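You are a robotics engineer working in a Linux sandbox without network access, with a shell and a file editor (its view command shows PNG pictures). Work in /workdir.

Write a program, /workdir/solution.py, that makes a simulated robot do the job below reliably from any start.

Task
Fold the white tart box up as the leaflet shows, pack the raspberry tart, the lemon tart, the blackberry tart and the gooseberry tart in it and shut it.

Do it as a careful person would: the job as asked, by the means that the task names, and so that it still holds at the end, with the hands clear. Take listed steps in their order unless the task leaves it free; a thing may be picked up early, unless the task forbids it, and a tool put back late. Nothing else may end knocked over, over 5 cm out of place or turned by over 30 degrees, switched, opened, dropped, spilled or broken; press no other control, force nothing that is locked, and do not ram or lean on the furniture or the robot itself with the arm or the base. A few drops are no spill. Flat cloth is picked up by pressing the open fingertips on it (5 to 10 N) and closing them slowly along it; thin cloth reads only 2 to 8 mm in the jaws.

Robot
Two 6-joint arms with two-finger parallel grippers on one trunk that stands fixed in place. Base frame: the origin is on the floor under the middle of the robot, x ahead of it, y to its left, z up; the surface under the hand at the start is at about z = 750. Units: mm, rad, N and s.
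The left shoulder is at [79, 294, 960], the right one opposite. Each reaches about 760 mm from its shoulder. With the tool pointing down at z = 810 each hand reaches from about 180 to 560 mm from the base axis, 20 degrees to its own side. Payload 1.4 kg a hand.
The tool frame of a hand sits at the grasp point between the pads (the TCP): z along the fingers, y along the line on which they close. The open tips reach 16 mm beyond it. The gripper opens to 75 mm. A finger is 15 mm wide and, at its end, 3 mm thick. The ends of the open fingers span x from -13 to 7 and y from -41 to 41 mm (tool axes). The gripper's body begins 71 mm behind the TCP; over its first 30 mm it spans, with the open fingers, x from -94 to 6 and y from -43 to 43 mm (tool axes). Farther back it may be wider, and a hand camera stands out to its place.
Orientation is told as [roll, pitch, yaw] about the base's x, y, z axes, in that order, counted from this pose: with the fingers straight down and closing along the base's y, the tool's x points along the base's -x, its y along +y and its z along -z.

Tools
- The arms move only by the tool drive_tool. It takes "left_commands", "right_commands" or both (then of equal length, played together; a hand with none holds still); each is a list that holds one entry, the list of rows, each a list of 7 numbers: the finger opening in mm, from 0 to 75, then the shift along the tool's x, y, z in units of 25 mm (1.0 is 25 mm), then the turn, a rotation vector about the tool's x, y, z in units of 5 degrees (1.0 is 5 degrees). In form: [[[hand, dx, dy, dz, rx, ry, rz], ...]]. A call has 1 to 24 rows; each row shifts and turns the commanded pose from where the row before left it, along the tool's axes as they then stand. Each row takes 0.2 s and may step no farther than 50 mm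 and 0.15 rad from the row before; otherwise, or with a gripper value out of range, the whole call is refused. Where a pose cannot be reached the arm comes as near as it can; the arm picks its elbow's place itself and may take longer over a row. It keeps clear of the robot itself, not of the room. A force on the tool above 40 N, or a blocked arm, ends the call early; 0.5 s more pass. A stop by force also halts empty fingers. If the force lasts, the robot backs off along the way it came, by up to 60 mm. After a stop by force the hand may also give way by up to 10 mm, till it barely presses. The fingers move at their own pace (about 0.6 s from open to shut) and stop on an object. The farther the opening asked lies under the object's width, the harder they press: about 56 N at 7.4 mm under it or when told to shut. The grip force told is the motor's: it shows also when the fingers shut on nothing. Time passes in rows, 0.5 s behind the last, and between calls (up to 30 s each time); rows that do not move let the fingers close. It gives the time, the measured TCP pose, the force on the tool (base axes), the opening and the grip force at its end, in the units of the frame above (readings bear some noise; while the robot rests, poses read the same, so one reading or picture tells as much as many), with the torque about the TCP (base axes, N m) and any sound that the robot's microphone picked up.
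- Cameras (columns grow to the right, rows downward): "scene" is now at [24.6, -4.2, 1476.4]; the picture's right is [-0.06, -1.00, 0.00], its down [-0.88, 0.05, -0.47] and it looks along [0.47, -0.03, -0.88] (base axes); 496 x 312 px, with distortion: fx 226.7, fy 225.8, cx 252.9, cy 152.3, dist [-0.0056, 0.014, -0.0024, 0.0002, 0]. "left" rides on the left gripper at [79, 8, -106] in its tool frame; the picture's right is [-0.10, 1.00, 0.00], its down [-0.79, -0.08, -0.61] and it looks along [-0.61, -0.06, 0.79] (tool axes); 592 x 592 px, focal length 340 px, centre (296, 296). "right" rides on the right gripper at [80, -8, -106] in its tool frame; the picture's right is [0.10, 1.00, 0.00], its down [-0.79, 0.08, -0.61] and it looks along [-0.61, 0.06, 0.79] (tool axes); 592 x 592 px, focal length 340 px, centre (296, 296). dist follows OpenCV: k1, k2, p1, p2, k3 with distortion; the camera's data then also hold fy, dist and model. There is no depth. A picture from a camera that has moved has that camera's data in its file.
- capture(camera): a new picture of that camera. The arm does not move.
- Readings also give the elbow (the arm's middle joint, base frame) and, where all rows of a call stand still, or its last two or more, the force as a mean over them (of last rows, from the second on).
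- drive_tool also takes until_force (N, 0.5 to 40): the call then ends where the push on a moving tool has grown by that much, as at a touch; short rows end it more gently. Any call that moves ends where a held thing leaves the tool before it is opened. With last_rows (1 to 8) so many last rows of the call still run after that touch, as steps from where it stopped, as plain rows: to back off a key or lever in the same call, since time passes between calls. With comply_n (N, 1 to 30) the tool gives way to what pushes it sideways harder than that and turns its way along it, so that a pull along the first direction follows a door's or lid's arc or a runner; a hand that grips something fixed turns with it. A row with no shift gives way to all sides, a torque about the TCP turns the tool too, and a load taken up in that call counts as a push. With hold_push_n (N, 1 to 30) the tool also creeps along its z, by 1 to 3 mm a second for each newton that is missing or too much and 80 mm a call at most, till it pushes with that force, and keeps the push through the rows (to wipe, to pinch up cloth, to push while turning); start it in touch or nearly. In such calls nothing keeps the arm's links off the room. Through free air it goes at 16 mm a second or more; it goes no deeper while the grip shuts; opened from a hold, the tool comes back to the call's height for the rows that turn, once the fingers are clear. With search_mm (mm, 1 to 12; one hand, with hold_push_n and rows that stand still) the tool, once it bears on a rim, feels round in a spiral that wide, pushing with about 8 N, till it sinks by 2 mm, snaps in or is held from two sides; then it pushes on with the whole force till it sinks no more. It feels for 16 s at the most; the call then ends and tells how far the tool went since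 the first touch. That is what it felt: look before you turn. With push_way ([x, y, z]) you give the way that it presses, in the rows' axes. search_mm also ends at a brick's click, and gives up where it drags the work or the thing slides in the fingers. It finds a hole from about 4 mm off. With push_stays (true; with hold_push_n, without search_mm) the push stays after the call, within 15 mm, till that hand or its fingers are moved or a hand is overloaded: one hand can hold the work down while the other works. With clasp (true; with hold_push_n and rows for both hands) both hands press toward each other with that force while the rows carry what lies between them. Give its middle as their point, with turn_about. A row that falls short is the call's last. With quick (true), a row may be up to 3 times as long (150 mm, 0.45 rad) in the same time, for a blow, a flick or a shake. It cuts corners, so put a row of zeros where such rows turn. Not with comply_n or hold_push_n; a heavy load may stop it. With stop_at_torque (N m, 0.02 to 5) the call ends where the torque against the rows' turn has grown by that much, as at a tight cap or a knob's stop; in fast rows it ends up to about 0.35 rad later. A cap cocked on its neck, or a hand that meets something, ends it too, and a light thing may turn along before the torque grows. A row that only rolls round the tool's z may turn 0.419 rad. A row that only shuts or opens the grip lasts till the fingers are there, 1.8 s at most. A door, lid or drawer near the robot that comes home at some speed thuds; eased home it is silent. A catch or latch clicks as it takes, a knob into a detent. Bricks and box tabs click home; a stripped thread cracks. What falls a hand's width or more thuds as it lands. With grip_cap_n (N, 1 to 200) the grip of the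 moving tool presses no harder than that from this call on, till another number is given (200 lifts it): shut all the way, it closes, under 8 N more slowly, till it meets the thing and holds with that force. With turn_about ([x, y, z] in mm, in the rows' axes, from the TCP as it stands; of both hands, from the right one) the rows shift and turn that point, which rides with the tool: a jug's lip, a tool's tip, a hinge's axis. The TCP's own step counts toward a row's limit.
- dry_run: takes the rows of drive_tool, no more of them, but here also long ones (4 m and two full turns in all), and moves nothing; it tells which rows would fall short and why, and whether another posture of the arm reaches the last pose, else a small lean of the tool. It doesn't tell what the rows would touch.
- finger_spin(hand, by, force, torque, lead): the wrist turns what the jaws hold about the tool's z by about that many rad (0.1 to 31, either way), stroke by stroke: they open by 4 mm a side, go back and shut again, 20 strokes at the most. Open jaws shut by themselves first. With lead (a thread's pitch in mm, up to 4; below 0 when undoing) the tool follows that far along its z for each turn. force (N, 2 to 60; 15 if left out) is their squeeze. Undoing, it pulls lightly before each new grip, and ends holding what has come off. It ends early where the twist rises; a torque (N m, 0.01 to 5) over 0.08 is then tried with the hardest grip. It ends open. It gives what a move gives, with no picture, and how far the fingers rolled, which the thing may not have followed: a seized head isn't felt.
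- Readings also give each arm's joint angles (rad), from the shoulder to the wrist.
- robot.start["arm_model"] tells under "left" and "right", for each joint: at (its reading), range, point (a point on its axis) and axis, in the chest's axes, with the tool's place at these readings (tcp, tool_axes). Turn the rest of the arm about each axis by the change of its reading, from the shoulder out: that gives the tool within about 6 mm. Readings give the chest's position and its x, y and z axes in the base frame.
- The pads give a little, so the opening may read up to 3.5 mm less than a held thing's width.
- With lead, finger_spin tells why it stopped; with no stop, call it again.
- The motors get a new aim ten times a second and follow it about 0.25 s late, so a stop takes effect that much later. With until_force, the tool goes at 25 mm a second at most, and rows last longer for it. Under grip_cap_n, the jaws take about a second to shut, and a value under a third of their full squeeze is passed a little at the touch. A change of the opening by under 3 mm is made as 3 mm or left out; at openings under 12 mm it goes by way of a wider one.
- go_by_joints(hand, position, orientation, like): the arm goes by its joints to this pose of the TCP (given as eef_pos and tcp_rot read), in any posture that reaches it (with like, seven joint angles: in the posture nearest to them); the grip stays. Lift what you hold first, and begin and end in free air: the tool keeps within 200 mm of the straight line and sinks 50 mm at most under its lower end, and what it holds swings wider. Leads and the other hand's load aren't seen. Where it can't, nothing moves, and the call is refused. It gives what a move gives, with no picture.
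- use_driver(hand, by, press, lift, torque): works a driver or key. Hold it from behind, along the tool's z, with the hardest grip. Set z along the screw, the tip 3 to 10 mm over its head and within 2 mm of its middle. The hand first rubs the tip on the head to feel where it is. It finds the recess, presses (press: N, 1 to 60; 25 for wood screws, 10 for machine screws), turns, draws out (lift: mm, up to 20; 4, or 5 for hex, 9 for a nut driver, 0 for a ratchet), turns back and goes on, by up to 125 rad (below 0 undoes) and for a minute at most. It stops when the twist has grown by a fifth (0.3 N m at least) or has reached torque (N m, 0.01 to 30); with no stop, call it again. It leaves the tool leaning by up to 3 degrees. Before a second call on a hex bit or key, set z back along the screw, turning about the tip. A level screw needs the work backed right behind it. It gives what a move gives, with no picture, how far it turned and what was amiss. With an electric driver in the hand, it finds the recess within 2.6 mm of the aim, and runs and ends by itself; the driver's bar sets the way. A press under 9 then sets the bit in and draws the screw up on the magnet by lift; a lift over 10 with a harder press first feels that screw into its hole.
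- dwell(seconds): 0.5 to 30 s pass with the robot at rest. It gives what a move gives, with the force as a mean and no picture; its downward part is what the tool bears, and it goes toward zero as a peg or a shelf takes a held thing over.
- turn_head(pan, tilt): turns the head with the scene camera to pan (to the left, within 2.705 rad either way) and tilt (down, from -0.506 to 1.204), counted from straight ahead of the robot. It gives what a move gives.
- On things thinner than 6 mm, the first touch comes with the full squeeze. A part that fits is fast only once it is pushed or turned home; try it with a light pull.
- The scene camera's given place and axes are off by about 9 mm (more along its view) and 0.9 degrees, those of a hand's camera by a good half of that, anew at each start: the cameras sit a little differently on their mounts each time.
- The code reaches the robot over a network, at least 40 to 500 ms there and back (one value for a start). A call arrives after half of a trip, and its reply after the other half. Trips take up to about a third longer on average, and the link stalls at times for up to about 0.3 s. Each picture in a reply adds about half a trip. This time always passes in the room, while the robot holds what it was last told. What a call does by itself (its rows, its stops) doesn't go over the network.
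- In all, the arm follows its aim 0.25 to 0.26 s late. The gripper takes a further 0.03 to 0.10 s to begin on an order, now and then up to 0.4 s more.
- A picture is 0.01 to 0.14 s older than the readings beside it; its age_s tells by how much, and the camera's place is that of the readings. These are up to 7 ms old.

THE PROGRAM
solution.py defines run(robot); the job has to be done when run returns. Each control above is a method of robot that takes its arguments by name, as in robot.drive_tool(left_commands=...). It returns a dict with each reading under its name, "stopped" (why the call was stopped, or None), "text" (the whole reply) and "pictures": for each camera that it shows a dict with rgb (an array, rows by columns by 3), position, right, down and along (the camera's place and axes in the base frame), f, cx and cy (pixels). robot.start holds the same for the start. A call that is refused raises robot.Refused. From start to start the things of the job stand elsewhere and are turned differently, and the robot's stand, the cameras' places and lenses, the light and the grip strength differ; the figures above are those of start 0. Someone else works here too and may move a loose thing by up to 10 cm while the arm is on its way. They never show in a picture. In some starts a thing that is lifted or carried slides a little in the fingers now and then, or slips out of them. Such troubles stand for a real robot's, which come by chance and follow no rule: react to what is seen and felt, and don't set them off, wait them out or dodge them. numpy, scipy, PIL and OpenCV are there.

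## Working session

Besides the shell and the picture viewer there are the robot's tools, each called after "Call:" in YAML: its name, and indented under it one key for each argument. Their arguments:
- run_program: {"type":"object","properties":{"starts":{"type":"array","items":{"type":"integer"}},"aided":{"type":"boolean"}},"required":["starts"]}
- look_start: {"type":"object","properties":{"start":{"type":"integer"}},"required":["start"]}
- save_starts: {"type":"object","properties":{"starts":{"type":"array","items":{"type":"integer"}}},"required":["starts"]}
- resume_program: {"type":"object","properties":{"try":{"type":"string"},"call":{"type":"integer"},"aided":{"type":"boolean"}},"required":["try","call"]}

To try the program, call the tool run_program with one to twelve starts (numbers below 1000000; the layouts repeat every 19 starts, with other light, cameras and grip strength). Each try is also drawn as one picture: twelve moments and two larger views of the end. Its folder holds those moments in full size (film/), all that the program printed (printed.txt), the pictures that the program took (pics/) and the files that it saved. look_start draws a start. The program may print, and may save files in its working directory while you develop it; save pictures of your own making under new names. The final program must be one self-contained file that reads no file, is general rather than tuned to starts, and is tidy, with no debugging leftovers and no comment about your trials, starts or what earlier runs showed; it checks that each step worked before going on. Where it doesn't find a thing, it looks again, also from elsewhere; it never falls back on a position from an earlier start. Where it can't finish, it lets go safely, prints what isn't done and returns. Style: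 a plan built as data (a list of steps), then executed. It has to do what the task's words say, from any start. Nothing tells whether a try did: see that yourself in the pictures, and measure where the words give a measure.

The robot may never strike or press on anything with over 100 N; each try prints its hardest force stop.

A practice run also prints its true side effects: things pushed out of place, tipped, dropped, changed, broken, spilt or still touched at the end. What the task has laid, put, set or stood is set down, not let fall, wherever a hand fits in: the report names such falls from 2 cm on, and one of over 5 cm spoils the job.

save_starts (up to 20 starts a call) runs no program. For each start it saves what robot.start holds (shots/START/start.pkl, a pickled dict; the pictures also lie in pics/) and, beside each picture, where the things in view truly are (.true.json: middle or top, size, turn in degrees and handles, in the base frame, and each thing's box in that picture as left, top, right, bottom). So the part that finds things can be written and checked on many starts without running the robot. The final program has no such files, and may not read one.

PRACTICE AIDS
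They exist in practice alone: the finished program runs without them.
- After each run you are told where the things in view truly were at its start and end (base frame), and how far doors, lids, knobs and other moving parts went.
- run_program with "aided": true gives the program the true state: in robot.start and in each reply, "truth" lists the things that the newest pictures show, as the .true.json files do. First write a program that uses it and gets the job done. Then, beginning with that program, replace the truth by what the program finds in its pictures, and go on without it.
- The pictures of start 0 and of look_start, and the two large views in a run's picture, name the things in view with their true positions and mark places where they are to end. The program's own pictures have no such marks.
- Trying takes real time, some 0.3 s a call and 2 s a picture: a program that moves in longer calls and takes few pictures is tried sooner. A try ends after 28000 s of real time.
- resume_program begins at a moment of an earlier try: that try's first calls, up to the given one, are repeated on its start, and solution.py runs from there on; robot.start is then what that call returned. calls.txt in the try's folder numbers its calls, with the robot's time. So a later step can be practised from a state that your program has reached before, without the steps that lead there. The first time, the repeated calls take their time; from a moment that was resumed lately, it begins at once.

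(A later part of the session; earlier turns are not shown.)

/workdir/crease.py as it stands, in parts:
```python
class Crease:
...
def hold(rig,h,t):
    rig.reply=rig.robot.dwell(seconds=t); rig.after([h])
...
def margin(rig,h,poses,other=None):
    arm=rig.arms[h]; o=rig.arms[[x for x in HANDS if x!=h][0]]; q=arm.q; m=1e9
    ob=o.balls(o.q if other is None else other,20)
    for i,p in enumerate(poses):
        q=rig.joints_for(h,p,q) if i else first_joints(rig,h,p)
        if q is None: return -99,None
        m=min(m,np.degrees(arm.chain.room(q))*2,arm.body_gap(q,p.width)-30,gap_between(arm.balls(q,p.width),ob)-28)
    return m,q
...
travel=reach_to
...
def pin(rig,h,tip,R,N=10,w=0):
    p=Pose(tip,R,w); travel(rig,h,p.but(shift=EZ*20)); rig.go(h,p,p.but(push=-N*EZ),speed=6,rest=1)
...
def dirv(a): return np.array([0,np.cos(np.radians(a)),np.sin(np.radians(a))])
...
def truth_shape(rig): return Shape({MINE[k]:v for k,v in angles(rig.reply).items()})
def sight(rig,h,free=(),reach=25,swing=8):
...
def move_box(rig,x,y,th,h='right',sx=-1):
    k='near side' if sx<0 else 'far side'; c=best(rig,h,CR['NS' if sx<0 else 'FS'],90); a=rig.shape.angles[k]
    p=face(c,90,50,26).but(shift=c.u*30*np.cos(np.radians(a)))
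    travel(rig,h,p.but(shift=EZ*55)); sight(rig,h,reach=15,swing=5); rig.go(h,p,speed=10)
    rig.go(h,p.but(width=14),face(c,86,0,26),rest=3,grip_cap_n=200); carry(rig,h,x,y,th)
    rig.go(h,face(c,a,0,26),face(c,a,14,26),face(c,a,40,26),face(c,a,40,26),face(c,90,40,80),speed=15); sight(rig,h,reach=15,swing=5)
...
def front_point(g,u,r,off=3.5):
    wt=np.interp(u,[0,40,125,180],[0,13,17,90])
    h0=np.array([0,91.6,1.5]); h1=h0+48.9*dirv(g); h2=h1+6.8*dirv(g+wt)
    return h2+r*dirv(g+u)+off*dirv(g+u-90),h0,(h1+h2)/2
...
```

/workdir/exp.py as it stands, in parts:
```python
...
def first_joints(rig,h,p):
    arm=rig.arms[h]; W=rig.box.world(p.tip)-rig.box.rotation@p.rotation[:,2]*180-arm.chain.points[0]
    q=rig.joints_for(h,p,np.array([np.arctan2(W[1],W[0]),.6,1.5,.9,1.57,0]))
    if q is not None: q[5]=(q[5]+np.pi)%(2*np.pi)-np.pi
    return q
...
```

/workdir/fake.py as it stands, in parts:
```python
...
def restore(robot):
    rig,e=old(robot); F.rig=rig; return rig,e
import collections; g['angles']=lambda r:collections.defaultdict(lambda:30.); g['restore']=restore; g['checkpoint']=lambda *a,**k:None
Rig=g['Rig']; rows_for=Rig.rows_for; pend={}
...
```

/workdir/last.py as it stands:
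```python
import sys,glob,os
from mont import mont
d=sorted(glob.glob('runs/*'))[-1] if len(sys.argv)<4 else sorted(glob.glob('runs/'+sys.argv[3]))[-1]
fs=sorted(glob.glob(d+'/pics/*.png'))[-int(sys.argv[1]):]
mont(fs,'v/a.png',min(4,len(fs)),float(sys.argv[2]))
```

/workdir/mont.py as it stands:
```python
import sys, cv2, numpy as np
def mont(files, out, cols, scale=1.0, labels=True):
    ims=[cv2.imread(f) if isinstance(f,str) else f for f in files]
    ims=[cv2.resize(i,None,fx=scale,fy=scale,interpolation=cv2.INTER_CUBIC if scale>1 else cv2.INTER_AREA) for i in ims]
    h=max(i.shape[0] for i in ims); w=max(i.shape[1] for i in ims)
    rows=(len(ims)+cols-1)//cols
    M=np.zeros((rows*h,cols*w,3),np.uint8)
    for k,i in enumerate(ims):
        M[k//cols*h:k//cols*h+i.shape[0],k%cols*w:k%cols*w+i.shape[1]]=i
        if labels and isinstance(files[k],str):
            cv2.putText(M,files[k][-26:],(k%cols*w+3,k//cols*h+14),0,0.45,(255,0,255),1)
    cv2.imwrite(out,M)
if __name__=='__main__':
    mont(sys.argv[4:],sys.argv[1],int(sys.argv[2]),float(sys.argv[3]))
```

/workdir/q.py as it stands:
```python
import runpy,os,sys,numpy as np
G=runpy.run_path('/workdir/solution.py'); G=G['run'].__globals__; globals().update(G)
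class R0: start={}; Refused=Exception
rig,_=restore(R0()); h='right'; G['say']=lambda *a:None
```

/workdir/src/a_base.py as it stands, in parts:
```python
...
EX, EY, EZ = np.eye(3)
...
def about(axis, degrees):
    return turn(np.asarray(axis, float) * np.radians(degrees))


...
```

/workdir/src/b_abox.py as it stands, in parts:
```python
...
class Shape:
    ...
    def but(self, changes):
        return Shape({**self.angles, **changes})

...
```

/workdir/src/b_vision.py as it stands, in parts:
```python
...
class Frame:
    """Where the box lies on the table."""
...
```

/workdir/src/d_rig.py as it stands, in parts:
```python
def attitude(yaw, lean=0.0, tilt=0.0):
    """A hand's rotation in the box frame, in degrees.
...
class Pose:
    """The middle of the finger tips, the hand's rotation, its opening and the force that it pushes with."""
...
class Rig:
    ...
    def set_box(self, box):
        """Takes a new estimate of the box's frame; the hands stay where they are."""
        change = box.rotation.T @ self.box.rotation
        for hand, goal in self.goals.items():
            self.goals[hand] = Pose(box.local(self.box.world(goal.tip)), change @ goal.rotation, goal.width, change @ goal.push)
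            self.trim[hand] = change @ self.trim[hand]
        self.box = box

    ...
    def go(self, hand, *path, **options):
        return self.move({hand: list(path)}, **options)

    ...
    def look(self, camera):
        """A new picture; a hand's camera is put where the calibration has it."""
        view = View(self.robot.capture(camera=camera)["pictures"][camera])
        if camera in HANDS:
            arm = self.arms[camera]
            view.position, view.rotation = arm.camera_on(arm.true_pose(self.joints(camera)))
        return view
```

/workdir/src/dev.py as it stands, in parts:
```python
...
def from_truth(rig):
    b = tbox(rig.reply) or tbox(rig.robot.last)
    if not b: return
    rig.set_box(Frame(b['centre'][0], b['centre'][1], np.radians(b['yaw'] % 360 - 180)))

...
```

```bash
cd /workdir
cat >> crease.py <<'E'
def over_path(g0,u0,lean,x=0,bias=5,r=33,z=25):
    c=Crease('',[0,0],[0,1],1,False,lean); P=[]; B=np.array([x,93.1,z])
    for g,u,F in ((g0-12,u0,0),(g0+5,u0+3,1),(58,u0+12,2),(75,u0+18,3)):
        U=front_point(g,u,r,3)[0]+EX*x; P.append(Pose(U+dirv(-50)*30,about(EX,-50)@c.R,60,dirv(g+u+90)*F))
    for T,down in ((172,4),(185,5),(200,5),(220,5),(240,4),(255,3),(268,2)):
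        U=front_point(90,T-90,r,1.5)[0]+EX*x; e=B-U; psi=np.degrees(np.arctan2(-e[2],e[1]))
        if psi<0: psi=0; e[2]=0
        P.append(Pose(U+e/2,about(EX,-psi)@c.R,np.linalg.norm(e),[0,-bias*min(1,.5+(T-172)/40),-down]))
    return P
def rpin(rig,y=-150,N=12):
    o=[]
    for yaw in (90,270):
        for l in (0,15,-15):
            p=Pose([0,y,3],about(EX,l)@attitude(yaw),60); o.append((min(margin(rig,'right',[p.but(shift=EZ*90),p])[0],30)-abs(l)/5,yaw,l,p))
    p=max(o,key=lambda x:x[0])[-1]; pin(rig,'right',p.tip,p.rotation,N,60)
E
./x 056 207 <<'E'
rig.shape=truth_shape(rig); from_truth(rig)
move_box(rig,370,-180,-3)
rpin(rig)
P=over_path(29,59,15)
travel(rig,'left',P[0].but(shift=[0,20,60]),120); sight(rig,'left',reach=25,swing=6)
rig.go('left',P[0].but(shift=[0,15,10]),P[0],speed=8)
for p in P[1:]: rig.go('left',p,speed=4,grip_cap_n=200)
rig.go('left',P[-1].but(width=0),rest=4); hold(rig,'left',3)
rig.go('left',P[-1].but(width=16,push=(0,0,0)),rest=2); rig.go('left',P[-1].but(width=30,push=(0,0,0)),rest=2); rig.go('left',rig.goals['left'].but(shift=EZ*70),speed=12); sight(rig,'left')
E
```

```text
runs/056_start14/ck_at_207.pkl
FAKE FAIL Trouble('the right hand cannot reach [-90.   0.  26.] of the box') ['move_box:rig.go(h,face(c,a,0,26),face(c,a,14,26),face(c,a,40,26),face(c,a,40,26),face(c,9', 'go:return self.move({hand: list(path)}, **options)', 'move:planned = {hand: self.rows_for(hand, path) for hand, path in poses.items()}']
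```

```bash
cd /workdir; python3 - <<'E'
s=open('fake.py').read()
s=s.replace("rig,e=old(robot); F.rig=rig; return rig,e","rig,e=old(robot); F.rig=rig; A0.update(oa(rig.reply)); return rig,e")
s=s.replace("import collections; g['angles']=lambda r:collections.defaultdict(lambda:30.)","import collections; A0={}; oa=g['angles']; g['angles']=lambda r:collections.defaultdict(lambda:30.,A0)")
open('fake.py','w').write(s)
E
python3 fake.py
```

```text
fake ok
```

Call:
resume_program:
  try: "056_start14"
  call: 207
  aided: true

```text
start 14: the program ran to its end; ended at 566 s after 29 calls; force stops 0; side effects: tart box lid is still touched; picture: runs/057_start14/film.png
truly, at the start (base frame, mm): white tart box middle [350.0, -206.0, 751.0], turned 161.0 degrees; raspberry tart middle [378.0, 179.0, 763.0], turned -114.0 degrees; white tart box inside top [349.0, -208.0, 753.0], turned 161.0 degrees; lemon tart middle [343.0, 100.0, 763.0], turned -114.0 degrees; blackberry tart middle [456.0, 145.0, 763.0], turned -114.0 degrees; gooseberry tart middle [422.0, 66.0, 763.0], turned -114.0 degrees; small baking sheet middle [400.0, 123.0, 755.0], turned -114.0 degrees; white tart box right front ear middle [284.0, -59.0, 751.0], turned to -0.0 degrees (shut 90.0, open 0.0); white tart box right side middle [245.0, -170.0, 751.0], turned to 0.0 degrees (shut 90.0, open 0.0); white tart box front wall middle [388.0, -96.0, 751.0], turned to -0.0 degrees (shut 90.0, open 0.0); white tart box wall top middle [397.0, -70.0, 751.0], turned to -0.0 degrees (shut 90.0, open 0.0); white tart box inner wall middle [406.0, -44.0, 751.0], turned to 0.0 degrees (shut 90.0, open 0.0); white tart box right back ear middle [207.0, -279.0, 751.0], turned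 to 0.0 degrees (shut 90.0, open 0.0); white tart box left front ear middle [493.0, -131.0, 751.0], turned to -0.0 degrees (shut 90.0, open 0.0); white tart box left side middle [455.0, -242.0, 751.0], turned to 0.0 degrees (shut 90.0, open 0.0); white tart box back wall middle [312.0, -316.0, 751.0], turned to -0.0 degrees (shut 90.0, open 0.0)
truly, at the end (base frame, mm): white tart box middle [366.0, -185.0, 752.0], turned 177.0 degrees; white tart box inside top [366.0, -186.0, 753.0], turned 177.0 degrees; lemon tart middle [343.0, 100.0, 763.0], turned -114.0 degrees; gooseberry tart middle [422.0, 66.0, 763.0], turned -114.0 degrees; white tart box back wall middle [360.0, -301.0, 752.0], turned to -0.3 degrees (shut 90.0, open 0.0); white tart box inner wall middle [372.0, -83.0, 808.0], turned to 72.0 degrees (shut 90.0, open 0.0); white tart box wall top middle [373.0, -62.0, 794.0], turned to 29.6 degrees (shut 90.0, open 0.0); white tart box lid middle [354.0, -412.0, 751.0], turned to 0.3 degrees (shut 90.0, open 0.0); white tart box left back ear middle [422.0, -280.0, 777.0], turned to 82.5 degrees (shut 90.0, open 0.0); white tart box right back ear middle [301.0, -274.0, 777.0], turned to 81.1 degrees (shut 90.0, open 0.0); white tart box front wall middle [372.0, -78.0, 771.0], turned to 51.9 degrees (shut 90.0, open 0.0); white tart box left lid wing middle [455.0, -420.0, 752.0], turned to 1.0 degrees (shut 90.0, open 0.0); white tart box right lid wing middle [253.0, -409.0, 752.0], turned to 0.6 degrees (shut 90.0, open 0.0); white tart box right side middle [279.0, -180.0, 776.0], turned to 87.6 degrees (shut 90.0, open 0.0); white tart box left side middle [454.0, -189.0, 776.0], turned to 87.7 degrees (shut 90.0, open 0.0); white tart box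 lid flap middle [348.0, -518.0, 752.0], turned to 0.0 degrees (shut 90.0, open 0.0)
truly, parts that move: white tart box right front ear turns from 90 (shut) to 0 (open) degrees: -0 at the start, -0 to 90.6 on the way, 85.5 at the end; white tart box right side turns from 90 (shut) to 0 (open) degrees: 0 at the start, 0 to 87.7 on the way, 87.6 at the end; white tart box front wall turns from 90 (shut) to 0 (open) degrees: -0 at the start, -0 to 90.6 on the way, 51.9 at the end; white tart box wall top turns from 90 (shut) to 0 (open) degrees: -0 at the start, -0 to 56.6 on the way, 29.6 at the end; white tart box inner wall turns from 90 (shut) to 0 (open) degrees: 0 at the start, 0 to 124.3 on the way, 72 at the end; white tart box right back ear turns from 90 (shut) to 0 (open) degrees: 0 at the start, 0 to 81.5 on the way, 81.1 at the end; white tart box left front ear turns from 90 (shut) to 0 (open) degrees: -0 at the start, -0 to 90.6 on the way, 85.5 at the end; white tart box left side turns from 90 (shut) to 0 (open) degrees: 0 at the start, 0 to 87.7 on the way, 87.7 at the end
```

```bash
cd /workdir; cat > l2 <<'E'
#!/bin/bash
W=${W:-200} S='s/ M\[[^ ]*//g; s/ r\[[^ ]*//g; s/ tilt\[.*\]//; s/\.[0-9]([],])/\1/g; s/ [FN]Be[0-9]+//g; s/ G[0-9]+//g; s/( l g.*) r g\[[^B]*/\1 /' ./lg $1 $2
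E
chmod +x l2; ./l2 30
```

```text
/workdir/runs/057_start14
NS margins [25, 27]
#208 r g[-88,0,82] e[1,0,-2] w49 F[0,0,2] B386,-276,752,6 FFe81 FS85 FW29 IW59 NFe82 NS87 WT1 
  sight 0.53 39 tip[-93, 7, 80] vs truth[-6, 6, 0] yaw-0.3
#210 r g[-88,0,28] e[1,1,-2] w49 F[-1,0,2] B386,-276,752,6 FFe81 FS85 FW29 IW59 NFe82 NS87 WT1 
#211 r g[-88,0,27] e[-0,-0,-3] w2 F[3,1,0] B378,-277,751,6 FFe81 FS85 FW29 IW59 NFe82 NS86 WT1 
#212 r g[-93,111,27] e[2,0,-1] w2 F[-3,-1,1] B364,-182,752,-2 FFe81 FS85 FW29 IW59 NFe82 NS85 WT1 
#213 r g[-87,0,82] e[5,1,-2] w40 F[0,1,-3] B365,-182,752,-2 FFe81 FS85 FW29 IW59 NFe82 NS85 WT1 
  sight 0.80 73 tip[-84, 8, 79] vs truth[-8, 3, 0] yaw-0.7
#215 r g[-13,-127,90] e[0,1,-2] w58 F[5,1,0] B365,-182,752,-2 FS85 FWg1 NFe82 NS85 
#216 r g[0,-150,23] e[-3,-0,-2] w61 F[-1,1,2] B365,-182,752,-2 FS85 FWg1 NFe82 NS85 
#217 r g[0,-150,3] e[2,-0,-0] w61 F[1,4,25] B365,-182,752,-2 FFe81 FS85 FWg1 NS85 
#218 l g[0,194,88] e[-6,3,2] w60 F[0,1,2] B365,-182,752,-2 FW29 FWg1 IW59 WT1 
  sight 0.44 37 tip[5, 191, 88] vs truth[0, -1, -1] yaw-3.3
#220 l g[0,174,28] e[-3,0,1] w60 F[-3,2,3] B365,-182,752,-2 FFe81 FW29 FWg1 IW59 NFe82 WT1 
#221 l g[0,156,44] e[-1,-1,2] w60 F[0,1,-2] B365,-182,752,-2 FFe81 FW38 FWg1 IW59 NFe82 WT1 
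#222 l g[0,120,54] e[-1,0,1] w60 F[-3,3,2] B365,-182,752,-2 FFe83 FW55 FWg1 IW71 NFe84 WT3 
#223 l g[0,96,51] e[-2,2,-2] w60 F[-5,4,3] B365,-182,752,-2 FFe85 FW66 FWg1 IW83 NFe86 WT5 
#224 l g[0,75,44] e[-3,4,-4] w50 F[-3,7,5] B365,-182,752,-2 FFe88 FW79 IW96 NFe88 NS84 WT7 
#225 l g[0,75,40] e[-3,2,-3] w46 F[-5,5,2] B365,-182,752,-2 FFe89 FW85 IW100 NFe89 NS84 WT8 
#226 l g[0,76,36] e[-4,0,-0] w41 F[-4,7,1] B365,-182,753,-2 tilt1 FFe90 FW89 IW106 NFe90 NS84 WT8 
#227 l g[0,78,31] e[-4,-0,0] w33 F[-5,9,2] B365,-183,752,-2 FFe90 FW90 IW118 NFe90 NS84 WT11 
#228 l g[0,81,26] e[-3,-2,3] w27 F[-5,12,5] B366,-185,752,-3 FFe91 FW90 IW119 NFe91 NS85 WT21 
#229 l g[0,84,21] e[-3,-1,6] w20 F[-6,13,8] B366,-185,752,-3 FFe90 FW90 IW120 NFe90 NS86 WT32 
#230 l g[0,88,18] e[-2,-2,9] w14 F[3,0,12] B366,-185,752,-3 FFe90 FW90 IW124 NFe90 NS87 WT40 
#231 l g[0,88,18] e[-3,-0,8] w9 F[-3,8,7] B366,-185,752,-3 FFe90 FW91 IW124 NFe90 NS87 WT54 
#232 l g[0,88,18] e[-2,0,8] w8 F[-1,6,9] B366,-185,752,-3 FFe90 FW91 IW122 NFe90 NS88 WT57 
#233 l g[0,88,18] e[-0,-1,7] w14 F[-4,6,4] B366,-185,752,-3 FFe90 FW90 IW120 NFe90 NS88 WT48 
#234 l g[0,88,18] e[0,-3,8] w30 F[0,-1,2] B366,-185,752,-3 FFe89 FW88 IW107 NFe89 NS88 WT43 
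#235 l g[0,88,88] e[-0,-0,2] w31 F[7,-7,0] B366,-185,752,-3 FFe86 FW52 FWg1 IW72 NFe86 WT30 
  sight 0.43 35 tip[-11, 110, 90] vs truth[-17, 25, -0] yaw-0.5
```

```bash
cd /workdir
./x 057 232 <<'E'
h='left'; g=rig.goals[h]; c=Crease('',[0,0],[0,1],1,False,15)
def rolled(d,s=25,F=8):
    w=(9.8+s*np.sin(np.radians(d)))/np.cos(np.radians(d)); R=about(EX,d)
    return Pose(np.array([0,93.1,51])+R@np.array([0,-w/2,-s]),R@c.R,0,[0,-4,-F])
rig.go(h,rolled(0),rest=2,grip_cap_n=22)
for d in (8,16,24,30): rig.go(h,rolled(d),spin=2,rest=2)
hold(rig,h,3)
rig.go(h,rolled(0),spin=3,rest=2)
rig.go(h,rolled(0,F=0).but(width=16),rest=2,grip_cap_n=200); rig.go(h,rolled(0,F=0).but(width=30),rest=2); rig.go(h,rig.goals[h].but(shift=EZ*70,push=(0,0,0)),speed=12); sight(rig,'left')
E
```

```text
runs/057_start14/ck_at_232.pkl
FAKE FAIL Trouble('the left hand cannot reach [ 0. 91. 25.] of the box') ['run:for d in (8,16,24,30): rig.go(h,rolled(d),spin=2,rest=2)', 'go:return self.move({hand: list(path)}, **options)', 'move:planned = {hand: self.rows_for(hand, path) for hand, path in poses.items()}']
```

Call:
resume_program:
  try: "057_start14"
  call: 232
  aided: true

```text
start 14: the program crashed; ended at 563 s after 2 calls; force stops 0; side effects: tart box front is still touched; tart box inner is still touched; tart box lid is still touched; picture: runs/058_start14/film.png
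truly, at the start (base frame, mm): white tart box middle [350.0, -206.0, 751.0], turned 161.0 degrees; raspberry tart middle [378.0, 179.0, 763.0], turned -114.0 degrees; white tart box inside top [349.0, -208.0, 753.0], turned 161.0 degrees; lemon tart middle [343.0, 100.0, 763.0], turned -114.0 degrees; blackberry tart middle [456.0, 145.0, 763.0], turned -114.0 degrees; gooseberry tart middle [422.0, 66.0, 763.0], turned -114.0 degrees; small baking sheet middle [400.0, 123.0, 755.0], turned -114.0 degrees; white tart box right front ear middle [284.0, -59.0, 751.0], turned to -0.0 degrees (shut 90.0, open 0.0); white tart box right side middle [245.0, -170.0, 751.0], turned to 0.0 degrees (shut 90.0, open 0.0); white tart box front wall middle [388.0, -96.0, 751.0], turned to -0.0 degrees (shut 90.0, open 0.0); white tart box wall top middle [397.0, -70.0, 751.0], turned to -0.0 degrees (shut 90.0, open 0.0); white tart box inner wall middle [406.0, -44.0, 751.0], turned to 0.0 degrees (shut 90.0, open 0.0); white tart box right back ear middle [207.0, -279.0, 751.0], turned to 0.0 degrees (shut 90.0, open 0.0); white tart box left front ear middle [493.0, -131.0, 751.0], turned to -0.0 degrees (shut 90.0, open 0.0); white tart box left side middle [455.0, -242.0, 751.0], turned to 0.0 degrees (shut 90.0, open 0.0); white tart box back wall middle [312.0, -316.0, 751.0], turned to -0.0 degrees (shut 90.0, open 0.0)
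truly, at the end (base frame, mm): white tart box middle [366.0, -185.0, 751.0], turned 177.0 degrees; raspberry tart middle [378.0, 179.0, 763.0], turned -114.0 degrees; white tart box inside top [366.0, -186.0, 753.0], turned 177.0 degrees; lemon tart middle [343.0, 100.0, 763.0], turned -114.0 degrees; blackberry tart middle [456.0, 145.0, 763.0], turned -114.0 degrees; gooseberry tart middle [422.0, 66.0, 763.0], turned -114.0 degrees; white tart box wall top middle [371.0, -97.0, 802.0], turned to 59.8 degrees (shut 90.0, open 0.0); white tart box front wall middle [371.0, -93.0, 776.0], turned to 90.5 degrees (shut 90.0, open 0.0); white tart box back wall middle [360.0, -301.0, 751.0], turned to -0.0 degrees (shut 90.0, open 0.0); white tart box lid middle [354.0, -412.0, 751.0], turned to 0.1 degrees (shut 90.0, open 0.0); white tart box left back ear middle [421.0, -280.0, 777.0], turned to 81.9 degrees (shut 90.0, open 0.0); white tart box right back ear middle [301.0, -274.0, 777.0], turned to 81.1 degrees (shut 90.0, open 0.0); white tart box right side middle [279.0, -180.0, 776.0], turned to 87.9 degrees (shut 90.0, open 0.0); white tart box left side middle [454.0, -189.0, 776.0], turned to 87.9 degrees (shut 90.0, open 0.0); white tart box left lid wing middle [455.0, -420.0, 752.0], turned to 1.0 degrees (shut 90.0, open 0.0); white tart box right lid wing middle [253.0, -409.0, 752.0], turned to 0.6 degrees (shut 90.0, open 0.0)
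truly, parts that move: white tart box right front ear turns from 90 (shut) to 0 (open) degrees: -0 at the start, -0 to 90.6 on the way, 90 at the end; white tart box right side turns from 90 (shut) to 0 (open) degrees: 0 at the start, 0 to 87.9 on the way, 87.9 at the end; white tart box front wall turns from 90 (shut) to 0 (open) degrees: -0 at the start, -0 to 90.6 on the way, 90.5 at the end; white tart box wall top turns from 90 (shut) to 0 (open) degrees: -0 at the start, -0 to 59.8 on the way, 59.8 at the end; white tart box inner wall turns from 90 (shut) to 0 (open) degrees: 0 at the start, 0 to 124.3 on the way, 119.6 at the end; white tart box right back ear turns from 90 (shut) to 0 (open) degrees: 0 at the start, 0 to 81.1 on the way, 81.1 at the end; white tart box left front ear turns from 90 (shut) to 0 (open) degrees: -0 at the start, -0 to 90.6 on the way, 90 at the end; white tart box left side turns from 90 (shut) to 0 (open) degrees: 0 at the start, 0 to 87.9 on the way, 87.9 at the end
Traceback (most recent call last):
  File "solution.py", line 1147, in run
    for d in (8,16,24,30): rig.go(h,rolled(d),spin=2,rest=2)
                           ~~~~~~^^^^^^^^^^^^^^^^^^^^^^^^^^^
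  File "solution.py", line 673, in go
    return self.move({hand: list(path)}, **options)
           ~~~~~~~~~^^^^^^^^^^^^^^^^^^^^^^^^^^^^^^^
  File "solution.py", line 643, in move
    planned = {hand: self.rows_for(hand, path) for hand, path in poses.items()}
                     ~~~~~~~~~~~~~^^^^^^^^^^^^
  File "solution.py", line 630, in rows_for
    raise Trouble(f"the {hand} hand cannot reach {np.round(pose.tip)} of the box")
<run_path>.Trouble: the left hand cannot reach [ 0. 91. 25.] of the box
```

```bash
cd /workdir; ./l2 30
```

```text
/workdir/runs/058_start14
#233 l g[0,88,26] e[-1,-1,2] w8 F[-4,7,6] B366,-185,752,-3 FFe90 FW91 IW122 NFe90 NS88 WT57 
#234 l g[0,90,25] e[-3,-1,2] w10 F[-6,13,9] B366,-185,751,-3 FFe90 FW90 IW120 NFe90 NS88 WT60 
<run_path>.Trouble: the left hand cannot reach [ 0. 91. 25.] of the box
```

```bash
cd /workdir; ./x 057 232 <<'E'
h='left'; g=rig.goals[h]
rig.go(h,g.but(width=0),rest=3,grip_cap_n=14)
for F in (10,16,22,27): rig.go(h,g.but(width=0,push=[0,-3,-F]),speed=2,rest=4)
rig.go(h,g.but(width=0,push=[0,-3,-27]),rest=6,grip_cap_n=10)
rig.go(h,g.but(width=0,push=[0,-3,-22]),rest=6,grip_cap_n=7)
g=g.but(push=(0,0,0))
rig.go(h,g.but(width=16),rest=2,grip_cap_n=200); rig.go(h,g.but(width=30),rest=2); rig.go(h,rig.goals[h].but(shift=EZ*70,push=(0,0,0)),speed=12); sight(rig,'left')
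E
```

```text
runs/057_start14/ck_at_232.pkl
fake ok
```

Call:
resume_program:
  try: "057_start14"
  call: 232
  aided: true

```text
start 14: the program ran to its end; ended at 579 s after 11 calls; force stops 3, the hardest at 45 N; side effects: tart box lid is still touched; picture: runs/059_start14/film.png
truly, at the start (base frame, mm): white tart box middle [350.0, -206.0, 751.0], turned 161.0 degrees; raspberry tart middle [378.0, 179.0, 763.0], turned -114.0 degrees; white tart box inside top [349.0, -208.0, 753.0], turned 161.0 degrees; lemon tart middle [343.0, 100.0, 763.0], turned -114.0 degrees; blackberry tart middle [456.0, 145.0, 763.0], turned -114.0 degrees; gooseberry tart middle [422.0, 66.0, 763.0], turned -114.0 degrees; small baking sheet middle [400.0, 123.0, 755.0], turned -114.0 degrees; white tart box right front ear middle [284.0, -59.0, 751.0], turned to -0.0 degrees (shut 90.0, open 0.0); white tart box right side middle [245.0, -170.0, 751.0], turned to 0.0 degrees (shut 90.0, open 0.0); white tart box front wall middle [388.0, -96.0, 751.0], turned to -0.0 degrees (shut 90.0, open 0.0); white tart box wall top middle [397.0, -70.0, 751.0], turned to -0.0 degrees (shut 90.0, open 0.0); white tart box inner wall middle [406.0, -44.0, 751.0], turned to 0.0 degrees (shut 90.0, open 0.0); white tart box right back ear middle [207.0, -279.0, 751.0], turned to 0.0 degrees (shut 90.0, open 0.0); white tart box left front ear middle [493.0, -131.0, 751.0], turned to -0.0 degrees (shut 90.0, open 0.0); white tart box left side middle [455.0, -242.0, 751.0], turned to 0.0 degrees (shut 90.0, open 0.0); white tart box back wall middle [312.0, -316.0, 751.0], turned to -0.0 degrees (shut 90.0, open 0.0)
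truly, at the end (base frame, mm): white tart box middle [366.0, -184.0, 765.0], turned 177.0 degrees; white tart box inside top [366.0, -186.0, 766.0], turned 177.0 degrees; lemon tart middle [343.0, 100.0, 763.0], turned -114.0 degrees; gooseberry tart middle [422.0, 66.0, 763.0], turned -114.0 degrees; white tart box wall top middle [372.0, -84.0, 827.0], turned to 35.1 degrees (shut 90.0, open 0.0); white tart box inner wall middle [370.0, -109.0, 824.0], turned to 79.8 degrees (shut 90.0, open 0.0); white tart box back wall middle [360.0, -299.0, 753.0], turned to 3.7 degrees (shut 90.0, open 0.0); white tart box front wall middle [372.0, -88.0, 800.0], turned to 71.2 degrees (shut 90.0, open 0.0); white tart box right front ear middle [313.0, -95.0, 801.0], turned to 87.8 degrees (shut 90.0, open 0.0); white tart box lid middle [354.0, -410.0, 751.0], turned to 3.0 degrees (shut 90.0, open 0.0); white tart box left back ear middle [421.0, -281.0, 779.0], turned to 82.3 degrees (shut 90.0, open 0.0); white tart box right back ear middle [301.0, -275.0, 779.0], turned to 81.1 degrees (shut 90.0, open 0.0); white tart box left lid wing middle [455.0, -419.0, 752.0], turned to 1.0 degrees (shut 90.0, open 0.0); white tart box right side middle [279.0, -182.0, 789.0], turned to 87.9 degrees (shut 90.0, open 0.0); white tart box right lid wing middle [253.0, -408.0, 752.0], turned to 0.6 degrees (shut 90.0, open 0.0); white tart box left side middle [454.0, -191.0, 789.0], turned to 87.9 degrees (shut 90.0, open 0.0)
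truly, parts that move: white tart box right front ear turns from 90 (shut) to 0 (open) degrees: -0 at the start, -0 to 90 on the way, 87.8 at the end; white tart box right side turns from 90 (shut) to 0 (open) degrees: 0 at the start, 0 to 88 on the way, 87.9 at the end; white tart box front wall turns from 90 (shut) to 0 (open) degrees: -0 at the start, -0 to 90.6 on the way, 71.2 at the end; white tart box wall top turns from 90 (shut) to 0 (open) degrees: -0 at the start, -0 to 60.2 on the way, 35.1 at the end; white tart box inner wall turns from 90 (shut) to 0 (open) degrees: 0 at the start, 0 to 122.1 on the way, 79.8 at the end; white tart box right back ear turns from 90 (shut) to 0 (open) degrees: 0 at the start, 0 to 81.1 on the way, 81.1 at the end; white tart box left front ear turns from 90 (shut) to 0 (open) degrees: -0 at the start, -0 to -0 on the way, -0 at the end; white tart box left side turns from 90 (shut) to 0 (open) degrees: 0 at the start, 0 to 88 on the way, 87.9 at the end
```

```bash
cd /workdir; ./l2 30
```

```text
/workdir/runs/059_start14
#233 l g[0,88,18] e[-2,0,8] w8 F[-1,7,8] B366,-185,752,-3 FS88 FW91 FWg1 IW122 NFe90 NS88 WT57 
#234 l g[0,88,18] e[-1,-0,9] w8 F[-6,8,22] B366,-185,751,-3 FS88 FW91 FWg1 IW121 NFe90 NS88 WT59 
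#235 l g[0,88,18] e[-1,1,8] w8 F[-2,2,30] B366,-185,752,-3 FS88 FW90 FWg1 IW120 NFe90 NS88 WT59 
#236 l g[0,88,18] e[-2,1,5] w8 F[-5,6,33] B366,-185,752,-3 FS88 FW90 FWg1 IW120 NFe90 NS88 WT60 
#237 l g[-2,89,25] e[0,0,0] w8 F[-5,6,13] B366,-185,751,-3 FS88 FW90 FWg1 IW120 NFe90 NS88 WT60 stopped in row 5 (left hand): the force on the tool passed its limit at 41 N (the readings are from afte
#238 l g[-2,89,25] e[0,0,0] w8 F[3,-2,14] B366,-185,752,-3 FS88 FW90 FWg1 IW119 NFe90 NS88 WT60 stopped in row 7 (left hand): the force on the tool passed its limit at 45 N (the readings are from afte
#239 l g[-2,89,25] e[0,0,0] w8 F[-3,4,14] B366,-185,751,-3 FS88 FW90 FWg1 IW119 NFe90 NS88 WT60 stopped in row 7 (left hand): the force on the tool passed its limit at 45 N (the readings are from afte
#240 l g[0,88,18] e[-3,-0,-10] w16 F[4,-4,2] B366,-184,752,-3 FS88 FW90 FWg1 IW118 NFe90 NS88 WT52 
#241 l g[0,88,18] e[-3,-2,-9] w30 F[-5,5,1] B366,-183,752,-3 FS88 FW89 FWg1 IW108 NFe90 NS88 WT49 
#242 l g[0,88,88] e[-3,-0,-11] w30 F[1,0,-2] B366,-184,766,-3 tilt7 BW4 FS88 FW74 FWg1 IW83 LID4 NFe88 NS88 WT36 
  sight 0.16 17 tip[-36, 70, 75] vs truth[-40, -13, -0] yaw-10.9
```

```bash
cd /workdir; cat > t6.py <<'E'
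exec(open('q.py').read())
import itertools
for bx in ((370,-185,-3),(370,-230,5),(400,-150,-10)):
 rig.box=Frame(bx[0],bx[1],np.radians(bx[2]))
 for x,lean in ((-50,15),(-50,30),(-30,30),(-50,40),(0,40)):
  rig.arms['right'].q=first_joints(rig,'right',Pose([0,-150,3],attitude(90),0))
  P=over_path(29,59,lean,x); m,ql=margin(rig,'left',P); o=[]
  if ql is None: print(bx,x,lean,'x'); continue
  for X,yaw,l in itertools.product((45,70),(0,90,180,270),(0,20,35)):
    p=Pose([X,88,53],about(EX,l)@attitude(yaw),0); o.append((round(margin(rig,'right',[p],ql)[0]),X,yaw,l))
  print(bx,x,lean,round(m),sorted(o)[::-1][:4])
E
python3 t6.py
```

```text
(370, -185, -3) -50 15 32 [(-8, 70, 270, 35), (-16, 70, 270, 0), (-16, 70, 90, 20), (-17, 70, 90, 35)]
(370, -185, -3) -50 30 -1 [(14, 70, 270, 35), (7, 70, 90, 35), (6, 70, 270, 20), (6, 70, 270, 0)]
(370, -185, -3) -30 30 19 [(-1, 70, 270, 35), (-10, 70, 270, 0), (-11, 70, 90, 35), (-12, 70, 270, 20)]
(370, -185, -3) -50 40 -12 [(27, 70, 270, 35), (25, 70, 90, 35), (23, 70, 90, 20), (23, 70, 90, 0)]
(370, -185, -3) 0 40 38 [(-7, 70, 270, 35), (-20, 45, 270, 35), (-21, 70, 270, 0), (-21, 70, 90, 35)]
(370, -230, 5) -50 15 -3 [(-7, 70, 270, 35), (-16, 70, 270, 0), (-16, 70, 90, 35), (-16, 70, 90, 20)]
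(370, -230, 5) -50 30 -26 [(15, 70, 270, 35), (8, 70, 90, 35), (7, 70, 270, 20), (7, 70, 270, 0)]
(370, -230, 5) -30 30 -5 [(0, 70, 270, 35), (-10, 70, 270, 0), (-10, 70, 90, 35), (-12, 70, 270, 20)]
(370, -230, 5) -50 40 -35 [(32, 70, 270, 35), (26, 70, 90, 35), (25, 70, 270, 20), (25, 70, 270, 0)]
(370, -230, 5) 0 40 16 [(-6, 70, 270, 35), (-18, 45, 270, 35), (-20, 70, 90, 35), (-21, 70, 270, 20)]
(400, -150, -10) -50 15 52 [(-9, 70, 270, 35), (-16, 70, 270, 0), (-16, 70, 90, 20), (-16, 70, 0, 35)]
(400, -150, -10) -50 30 42 [(6, 70, 90, 35), (5, 70, 90, 20), (3, 70, 270, 35), (2, 70, 90, 0)]
(400, -150, -10) -30 30 62 [(-2, 70, 270, 35), (-11, 70, 270, 0), (-12, 70, 90, 35), (-12, 70, 90, 0)]
(400, -150, -10) -50 40 31 [(24, 70, 90, 35), (22, 70, 90, 20), (21, 70, 90, 0), (3, 70, 270, 35)]
(400, -150, -10) 0 40 64 [(-8, 70, 270, 35), (-17, 45, 0, 35), (-21, 70, 270, 0), (-21, 70, 90, 35)]
```

```bash
cd /workdir
cat >> crease.py <<'E'
def corner_pose(psi,z,down,bias=5,lean=15,x=0,under=0):
    c=Crease('',[0,0],[0,1],1,False,lean); a=np.radians(psi); w=9.5*np.cos(a)+(52-z)*np.sin(a)
    return Pose(np.array([x,93.1,z])-dirv(-psi)*w/2,about(EX,-psi)@c.R,w-under,[0,-bias,-down])
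E
./x 057 232 <<'E'
h='left'
rig.go(h,corner_pose(10,24,2,under=-3),corner_pose(30,22,2,under=-6),corner_pose(50,18,2,under=-6),spin=4,grip_cap_n=200)
for F in (8,16,22): rig.go(h,corner_pose(50,18,F),speed=2,rest=3)
hold(rig,h,5)
for psi in (35,20,10,2): rig.go(h,corner_pose(psi,18,14),spin=3,rest=2)
rig.go(h,corner_pose(2,18,12).but(width=0),rest=4)
g=corner_pose(2,18,0,0)
rig.go(h,g.but(width=16),rest=2,grip_cap_n=200); rig.go(h,g.but(width=30),rest=2); rig.go(h,rig.goals[h].but(shift=EZ*80,push=(0,0,0)),speed=12); sight(rig,'left')
E
```

```text
runs/057_start14/ck_at_232.pkl
fake ok
```

Call:
resume_program:
  try: "057_start14"
  call: 232
  aided: true

```text
start 14: the program ran to its end; ended at 590 s after 14 calls; force stops 0; side effects: tart box lid is still touched; picture: runs/060_start14/film.png
truly, at the start (base frame, mm): white tart box middle [350.0, -206.0, 751.0], turned 161.0 degrees; raspberry tart middle [378.0, 179.0, 763.0], turned -114.0 degrees; white tart box inside top [349.0, -208.0, 753.0], turned 161.0 degrees; lemon tart middle [343.0, 100.0, 763.0], turned -114.0 degrees; blackberry tart middle [456.0, 145.0, 763.0], turned -114.0 degrees; gooseberry tart middle [422.0, 66.0, 763.0], turned -114.0 degrees; small baking sheet middle [400.0, 123.0, 755.0], turned -114.0 degrees; white tart box right front ear middle [284.0, -59.0, 751.0], turned to -0.0 degrees (shut 90.0, open 0.0); white tart box right side middle [245.0, -170.0, 751.0], turned to 0.0 degrees (shut 90.0, open 0.0); white tart box front wall middle [388.0, -96.0, 751.0], turned to -0.0 degrees (shut 90.0, open 0.0); white tart box wall top middle [397.0, -70.0, 751.0], turned to -0.0 degrees (shut 90.0, open 0.0); white tart box inner wall middle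 [406.0, -44.0, 751.0], turned to 0.0 degrees (shut 90.0, open 0.0); white tart box right back ear middle [207.0, -279.0, 751.0], turned to 0.0 degrees (shut 90.0, open 0.0); white tart box left front ear middle [493.0, -131.0, 751.0], turned to -0.0 degrees (shut 90.0, open 0.0); white tart box left side middle [455.0, -242.0, 751.0], turned to 0.0 degrees (shut 90.0, open 0.0); white tart box back wall middle [312.0, -316.0, 751.0], turned to -0.0 degrees (shut 90.0, open 0.0)
truly, at the end (base frame, mm): white tart box middle [366.0, -187.0, 752.0], turned 177.0 degrees; white tart box inside top [366.0, -188.0, 753.0], turned 177.0 degrees; lemon tart middle [343.0, 100.0, 763.0], turned -114.0 degrees; gooseberry tart middle [422.0, 66.0, 763.0], turned -114.0 degrees; white tart box back wall middle [360.0, -303.0, 752.0], turned to -0.3 degrees (shut 90.0, open 0.0); white tart box inner wall middle [372.0, -86.0, 807.0], turned to 72.2 degrees (shut 90.0, open 0.0); white tart box wall top middle [373.0, -65.0, 794.0], turned to 30.9 degrees (shut 90.0, open 0.0); white tart box lid middle [354.0, -414.0, 751.0], turned to 0.2 degrees (shut 90.0, open 0.0); white tart box left back ear middle [421.0, -282.0, 777.0], turned to 81.9 degrees (shut 90.0, open 0.0); white tart box right back ear middle [301.0, -276.0, 777.0], turned to 81.1 degrees (shut 90.0, open 0.0); white tart box front wall middle [372.0, -80.0, 771.0], turned to 52.1 degrees (shut 90.0, open 0.0); white tart box left lid wing middle [454.0, -422.0, 752.0], turned to 1.0 degrees (shut 90.0, open 0.0); white tart box right lid wing middle [252.0, -411.0, 752.0], turned to 0.6 degrees (shut 90.0, open 0.0); white tart box right side middle [279.0, -182.0, 776.0], turned to 87.8 degrees (shut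 90.0, open 0.0); white tart box left side middle [453.0, -191.0, 776.0], turned to 88.7 degrees (shut 90.0, open 0.0); white tart box lid flap middle [348.0, -520.0, 752.0], turned to 0.0 degrees (shut 90.0, open 0.0)
truly, parts that move: white tart box right front ear turns from 90 (shut) to 0 (open) degrees: -0 at the start, -0 to 90 on the way, 85.7 at the end; white tart box right side turns from 90 (shut) to 0 (open) degrees: 0 at the start, 0 to 89.5 on the way, 87.8 at the end; white tart box front wall turns from 90 (shut) to 0 (open) degrees: -0 at the start, -0 to 90.6 on the way, 52.1 at the end; white tart box wall top turns from 90 (shut) to 0 (open) degrees: -0 at the start, -0 to 57.6 on the way, 30.9 at the end; white tart box inner wall turns from 90 (shut) to 0 (open) degrees: 0 at the start, 0 to 122.7 on the way, 72.2 at the end; white tart box right back ear turns from 90 (shut) to 0 (open) degrees: 0 at the start, 0 to 81.1 on the way, 81.1 at the end; white tart box left front ear turns from 90 (shut) to 0 (open) degrees: -0 at the start, -0 to -0 on the way, -0 at the end; white tart box left side turns from 90 (shut) to 0 (open) degrees: 0 at the start, 0 to 89.5 on the way, 88.7 at the end
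```

```bash
cd /workdir; ./l2 30
```

```text
/workdir/runs/060_start14
#233 l g[0,83,30] e[-2,0,0] w38 F[0,3,4] B366,-185,752,-3 FS88 FW79 FWg1 IW88 NFe88 NS88 WT34 
#234 l g[0,83,30] e[-2,-0,0] w31 F[0,5,10] B366,-185,752,-3 FS89 FW84 FWg1 IW104 NFe89 NS89 WT31 
#235 l g[0,83,30] e[-1,-0,-0] w32 F[2,4,17] B366,-185,752,-3 FS89 FW84 FWg1 IW103 NFe89 NS89 WT34 
#236 l g[0,83,30] e[-2,1,-3] w30 F[3,0,23] B366,-185,754,-3 tilt2 BW-7 FS89 FW84 FWg1 IW102 LID6 NFe89 NS89 WT37 
#237 l g[0,83,30] e[-2,1,-3] w30 F[2,0,24] B366,-185,754,-3 tilt2 BW-9 FS89 FW85 FWg1 IW102 LID7 NFe89 NS89 WT37 
#238 l g[-4,82,21] e[0,0,0] w27 F[0,2,3] B366,-185,752,-3 BW-2 FS89 FW87 FWg1 IW105 LID1 NFe89 NS89 WT45 stopped in row 7 (left hand): the held thing left the tool; the commanded pose is now the measu
#239 l g[0,83,22] e[-1,-1,-6] w21 F[-2,3,9] B366,-185,752,-3 BW-1 FS89 FW89 FWg1 IW116 LID1 NFe90 NS89 WT49 
#240 l g[0,86,19] e[-2,-2,-9] w16 F[-4,6,7] B366,-185,752,-3 BW-2 FS89 FW90 FWg1 IW123 LID2 NFe90 NS89 WT49 
#241 l g[0,88,18] e[-2,-3,-9] w11 F[-5,9,6] B366,-186,752,-3 FS90 FW90 FWg1 IW122 NFe90 NS90 WT55 
#242 l g[0,88,18] e[-2,-2,-9] w8 F[-4,9,3] B366,-186,753,-3 tilt1 BW-6 FS90 FW91 FWg1 IW122 LID4 NFe90 NS90 WT58 
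#243 l g[0,88,18] e[-1,-3,-6] w16 F[0,-2,-4] B366,-187,755,-3 tilt1 FS90 FW90 FWg1 IW121 LID1 NFe90 NS90 WT50 
#244 l g[0,88,18] e[-0,-4,-5] w30 F[0,-2,-1] B366,-187,753,-3 tilt1 FS90 FW89 FWg1 IW114 NFe90 NS89 WT46 
#245 l g[0,88,98] e[0,-0,-3] w30 F[0,-1,-2] B366,-187,752,-3 FS89 FW52 FWg1 IW72 NFe86 NS88 WT31 
  sight 0.41 36 tip[-12, 113, 94] vs truth[-19, 25, -0] yaw-0.6
```

```bash
cd /workdir
ls runs/052_start14/pics | tail -20; python3 - <<'E'
import cv2,numpy as np
a=cv2.imread('/workdir/runs/060_start14/film/11_590s.png') if False else None
import glob
fs=sorted(glob.glob('/workdir/runs/057_start14/film/*.png'));print(fs[-3:], cv2.imread(fs[-1]).shape)
E
```

```text
180_right.json
180_right.png
189_right.json
189_right.png
198_right.json
198_right.png
211_right.json
211_right.png
221_right.json
221_right.png
224_right.json
224_right.png
229_right.json
229_right.png
231_right.json
231_right.png
242_right.json
242_right.png
['/workdir/runs/057_start14/film/09_566s.png', '/workdir/runs/057_start14/film/10_566s.png', '/workdir/runs/057_start14/film/11_566s.png'] (400, 640, 3)
```

```bash
cd /workdir; ./x 025 cal <<'E'
rig.set_box(Frame(0,0,0))
rig.go('left',Pose([330,150,200],attitude(-50,10),12)); rig.go('left',Pose([330,60,200],attitude(-90,60),12))
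for tip,yaw,l in (([330,-130,170],90,75),([250,-90,170],60,75)):
    rig.go('right',Pose([300,-250,200],attitude(60,20),75)); rig.go('right',Pose(tip,attitude(yaw,l),75)); rig.look('right')
rig.go('left',Pose([330,60,200],attitude(-90,60)@about(EZ,80),12)); rig.look('right'); rig.look('scene')
E
```

```text
runs/025_start14/ck_cal_28.pkl
FAKE FAIL Trouble('the right hand cannot reach [250. -90. 170.] of the box') ["run:rig.go('right',Pose([300,-250,200],attitude(60,20),75)); rig.go('right',Pose(tip", 'go:return self.move({hand: list(path)}, **options)', 'move:planned = {hand: self.rows_for(hand, path) for hand, path in poses.items()}']
```

```bash
cd /workdir; ./x 025 cal <<'E'
rig.set_box(Frame(0,0,0))
rig.go('left',Pose([330,150,200],attitude(-50,10),12)); rig.go('left',Pose([360,60,200],attitude(-70,65),12))
rig.go('right',Pose([300,-250,200],attitude(40,20),75)); rig.go('right',Pose([400,-70,120],attitude(60,75),75)); rig.look('right')
rig.go('left',Pose([360,60,200],attitude(-70,65)@about(EZ,80),12)); rig.look('right'); rig.go('left',Pose([360,60,200],attitude(-70,65)@about(EZ,-80),12)); rig.look('right')
E
```

```text
runs/025_start14/ck_cal_28.pkl
fake ok
```

Call:
resume_program:
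  try: "025_start14"
  call: 28
  aided: true

```text
start 14: the program ran to its end; ended at 60 s after 10 calls; force stops 0; side effects: none; picture: runs/061_start14/film.png
truly, at the start (base frame, mm): white tart box middle [350.0, -206.0, 751.0], turned 161.0 degrees; raspberry tart middle [378.0, 179.0, 763.0], turned -114.0 degrees; white tart box inside top [349.0, -208.0, 753.0], turned 161.0 degrees; lemon tart middle [343.0, 100.0, 763.0], turned -114.0 degrees; blackberry tart middle [456.0, 145.0, 763.0], turned -114.0 degrees; gooseberry tart middle [422.0, 66.0, 763.0], turned -114.0 degrees; small baking sheet middle [400.0, 123.0, 755.0], turned -114.0 degrees; white tart box right front ear middle [284.0, -59.0, 751.0], turned to -0.0 degrees (shut 90.0, open 0.0); white tart box right side middle [245.0, -170.0, 751.0], turned to 0.0 degrees (shut 90.0, open 0.0); white tart box front wall middle [388.0, -96.0, 751.0], turned to -0.0 degrees (shut 90.0, open 0.0); white tart box wall top middle [397.0, -70.0, 751.0], turned to -0.0 degrees (shut 90.0, open 0.0); white tart box inner wall middle [406.0, -44.0, 751.0], turned to 0.0 degrees (shut 90.0, open 0.0); white tart box right back ear middle [207.0, -279.0, 751.0], turned to 0.0 degrees (shut 90.0, open 0.0); white tart box left front ear middle [493.0, -131.0, 751.0], turned to -0.0 degrees (shut 90.0, open 0.0); white tart box left side middle [455.0, -242.0, 751.0], turned to 0.0 degrees (shut 90.0, open 0.0); white tart box back wall middle [312.0, -316.0, 751.0], turned to -0.0 degrees (shut 90.0, open 0.0)
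truly, at the end (base frame, mm): white tart box middle [350.0, -206.0, 751.0], turned 161.0 degrees; raspberry tart middle [378.0, 179.0, 763.0], turned -114.0 degrees; white tart box inside top [349.0, -208.0, 753.0], turned 161.0 degrees; lemon tart middle [343.0, 100.0, 763.0], turned -114.0 degrees; blackberry tart middle [456.0, 145.0, 763.0], turned -114.0 degrees; gooseberry tart middle [422.0, 66.0, 763.0], turned -114.0 degrees; white tart box front wall middle [388.0, -96.0, 751.0], turned to -0.0 degrees (shut 90.0, open 0.0); white tart box wall top middle [397.0, -70.0, 751.0], turned to -0.0 degrees (shut 90.0, open 0.0); white tart box inner wall middle [406.0, -44.0, 751.0], turned to 0.0 degrees (shut 90.0, open 0.0); white tart box right front ear middle [284.0, -59.0, 751.0], turned to -0.0 degrees (shut 90.0, open 0.0); white tart box left front ear middle [493.0, -131.0, 751.0], turned to -0.0 degrees (shut 90.0, open 0.0); white tart box right side middle [245.0, -170.0, 751.0], turned to 0.0 degrees (shut 90.0, open 0.0); white tart box left side middle [455.0, -242.0, 751.0], turned to 0.0 degrees (shut 90.0, open 0.0); small baking sheet middle [400.0, 123.0, 755.0], turned -114.0 degrees; white tart box back wall middle [312.0, -316.0, 751.0], turned to -0.0 degrees (shut 90.0, open 0.0); white tart box right back ear middle [207.0, -279.0, 751.0], turned to 0.0 degrees (shut 90.0, open 0.0)
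truly, parts that move: white tart box right front ear turns from 90 (shut) to 0 (open) degrees: -0 at the start, -0 to -0 on the way, -0 at the end; white tart box right side turns from 90 (shut) to 0 (open) degrees: 0 at the start, 0 to 0 on the way, 0 at the end; white tart box front wall turns from 90 (shut) to 0 (open) degrees: -0 at the start, -0 to -0 on the way, -0 at the end; white tart box wall top turns from 90 (shut) to 0 (open) degrees: -0 at the start, -0 to -0 on the way, -0 at the end; white tart box inner wall turns from 90 (shut) to 0 (open) degrees: 0 at the start, 0 to 0 on the way, 0 at the end; white tart box right back ear turns from 90 (shut) to 0 (open) degrees: 0 at the start, 0 to 0 on the way, 0 at the end; white tart box left front ear turns from 90 (shut) to 0 (open) degrees: -0 at the start, -0 to -0 on the way, -0 at the end; white tart box left side turns from 90 (shut) to 0 (open) degrees: 0 at the start, 0 to 0 on the way, 0 at the end
```

```bash
cd /workdir; python3 last.py 3 1.0
```

```text
(no output)
```

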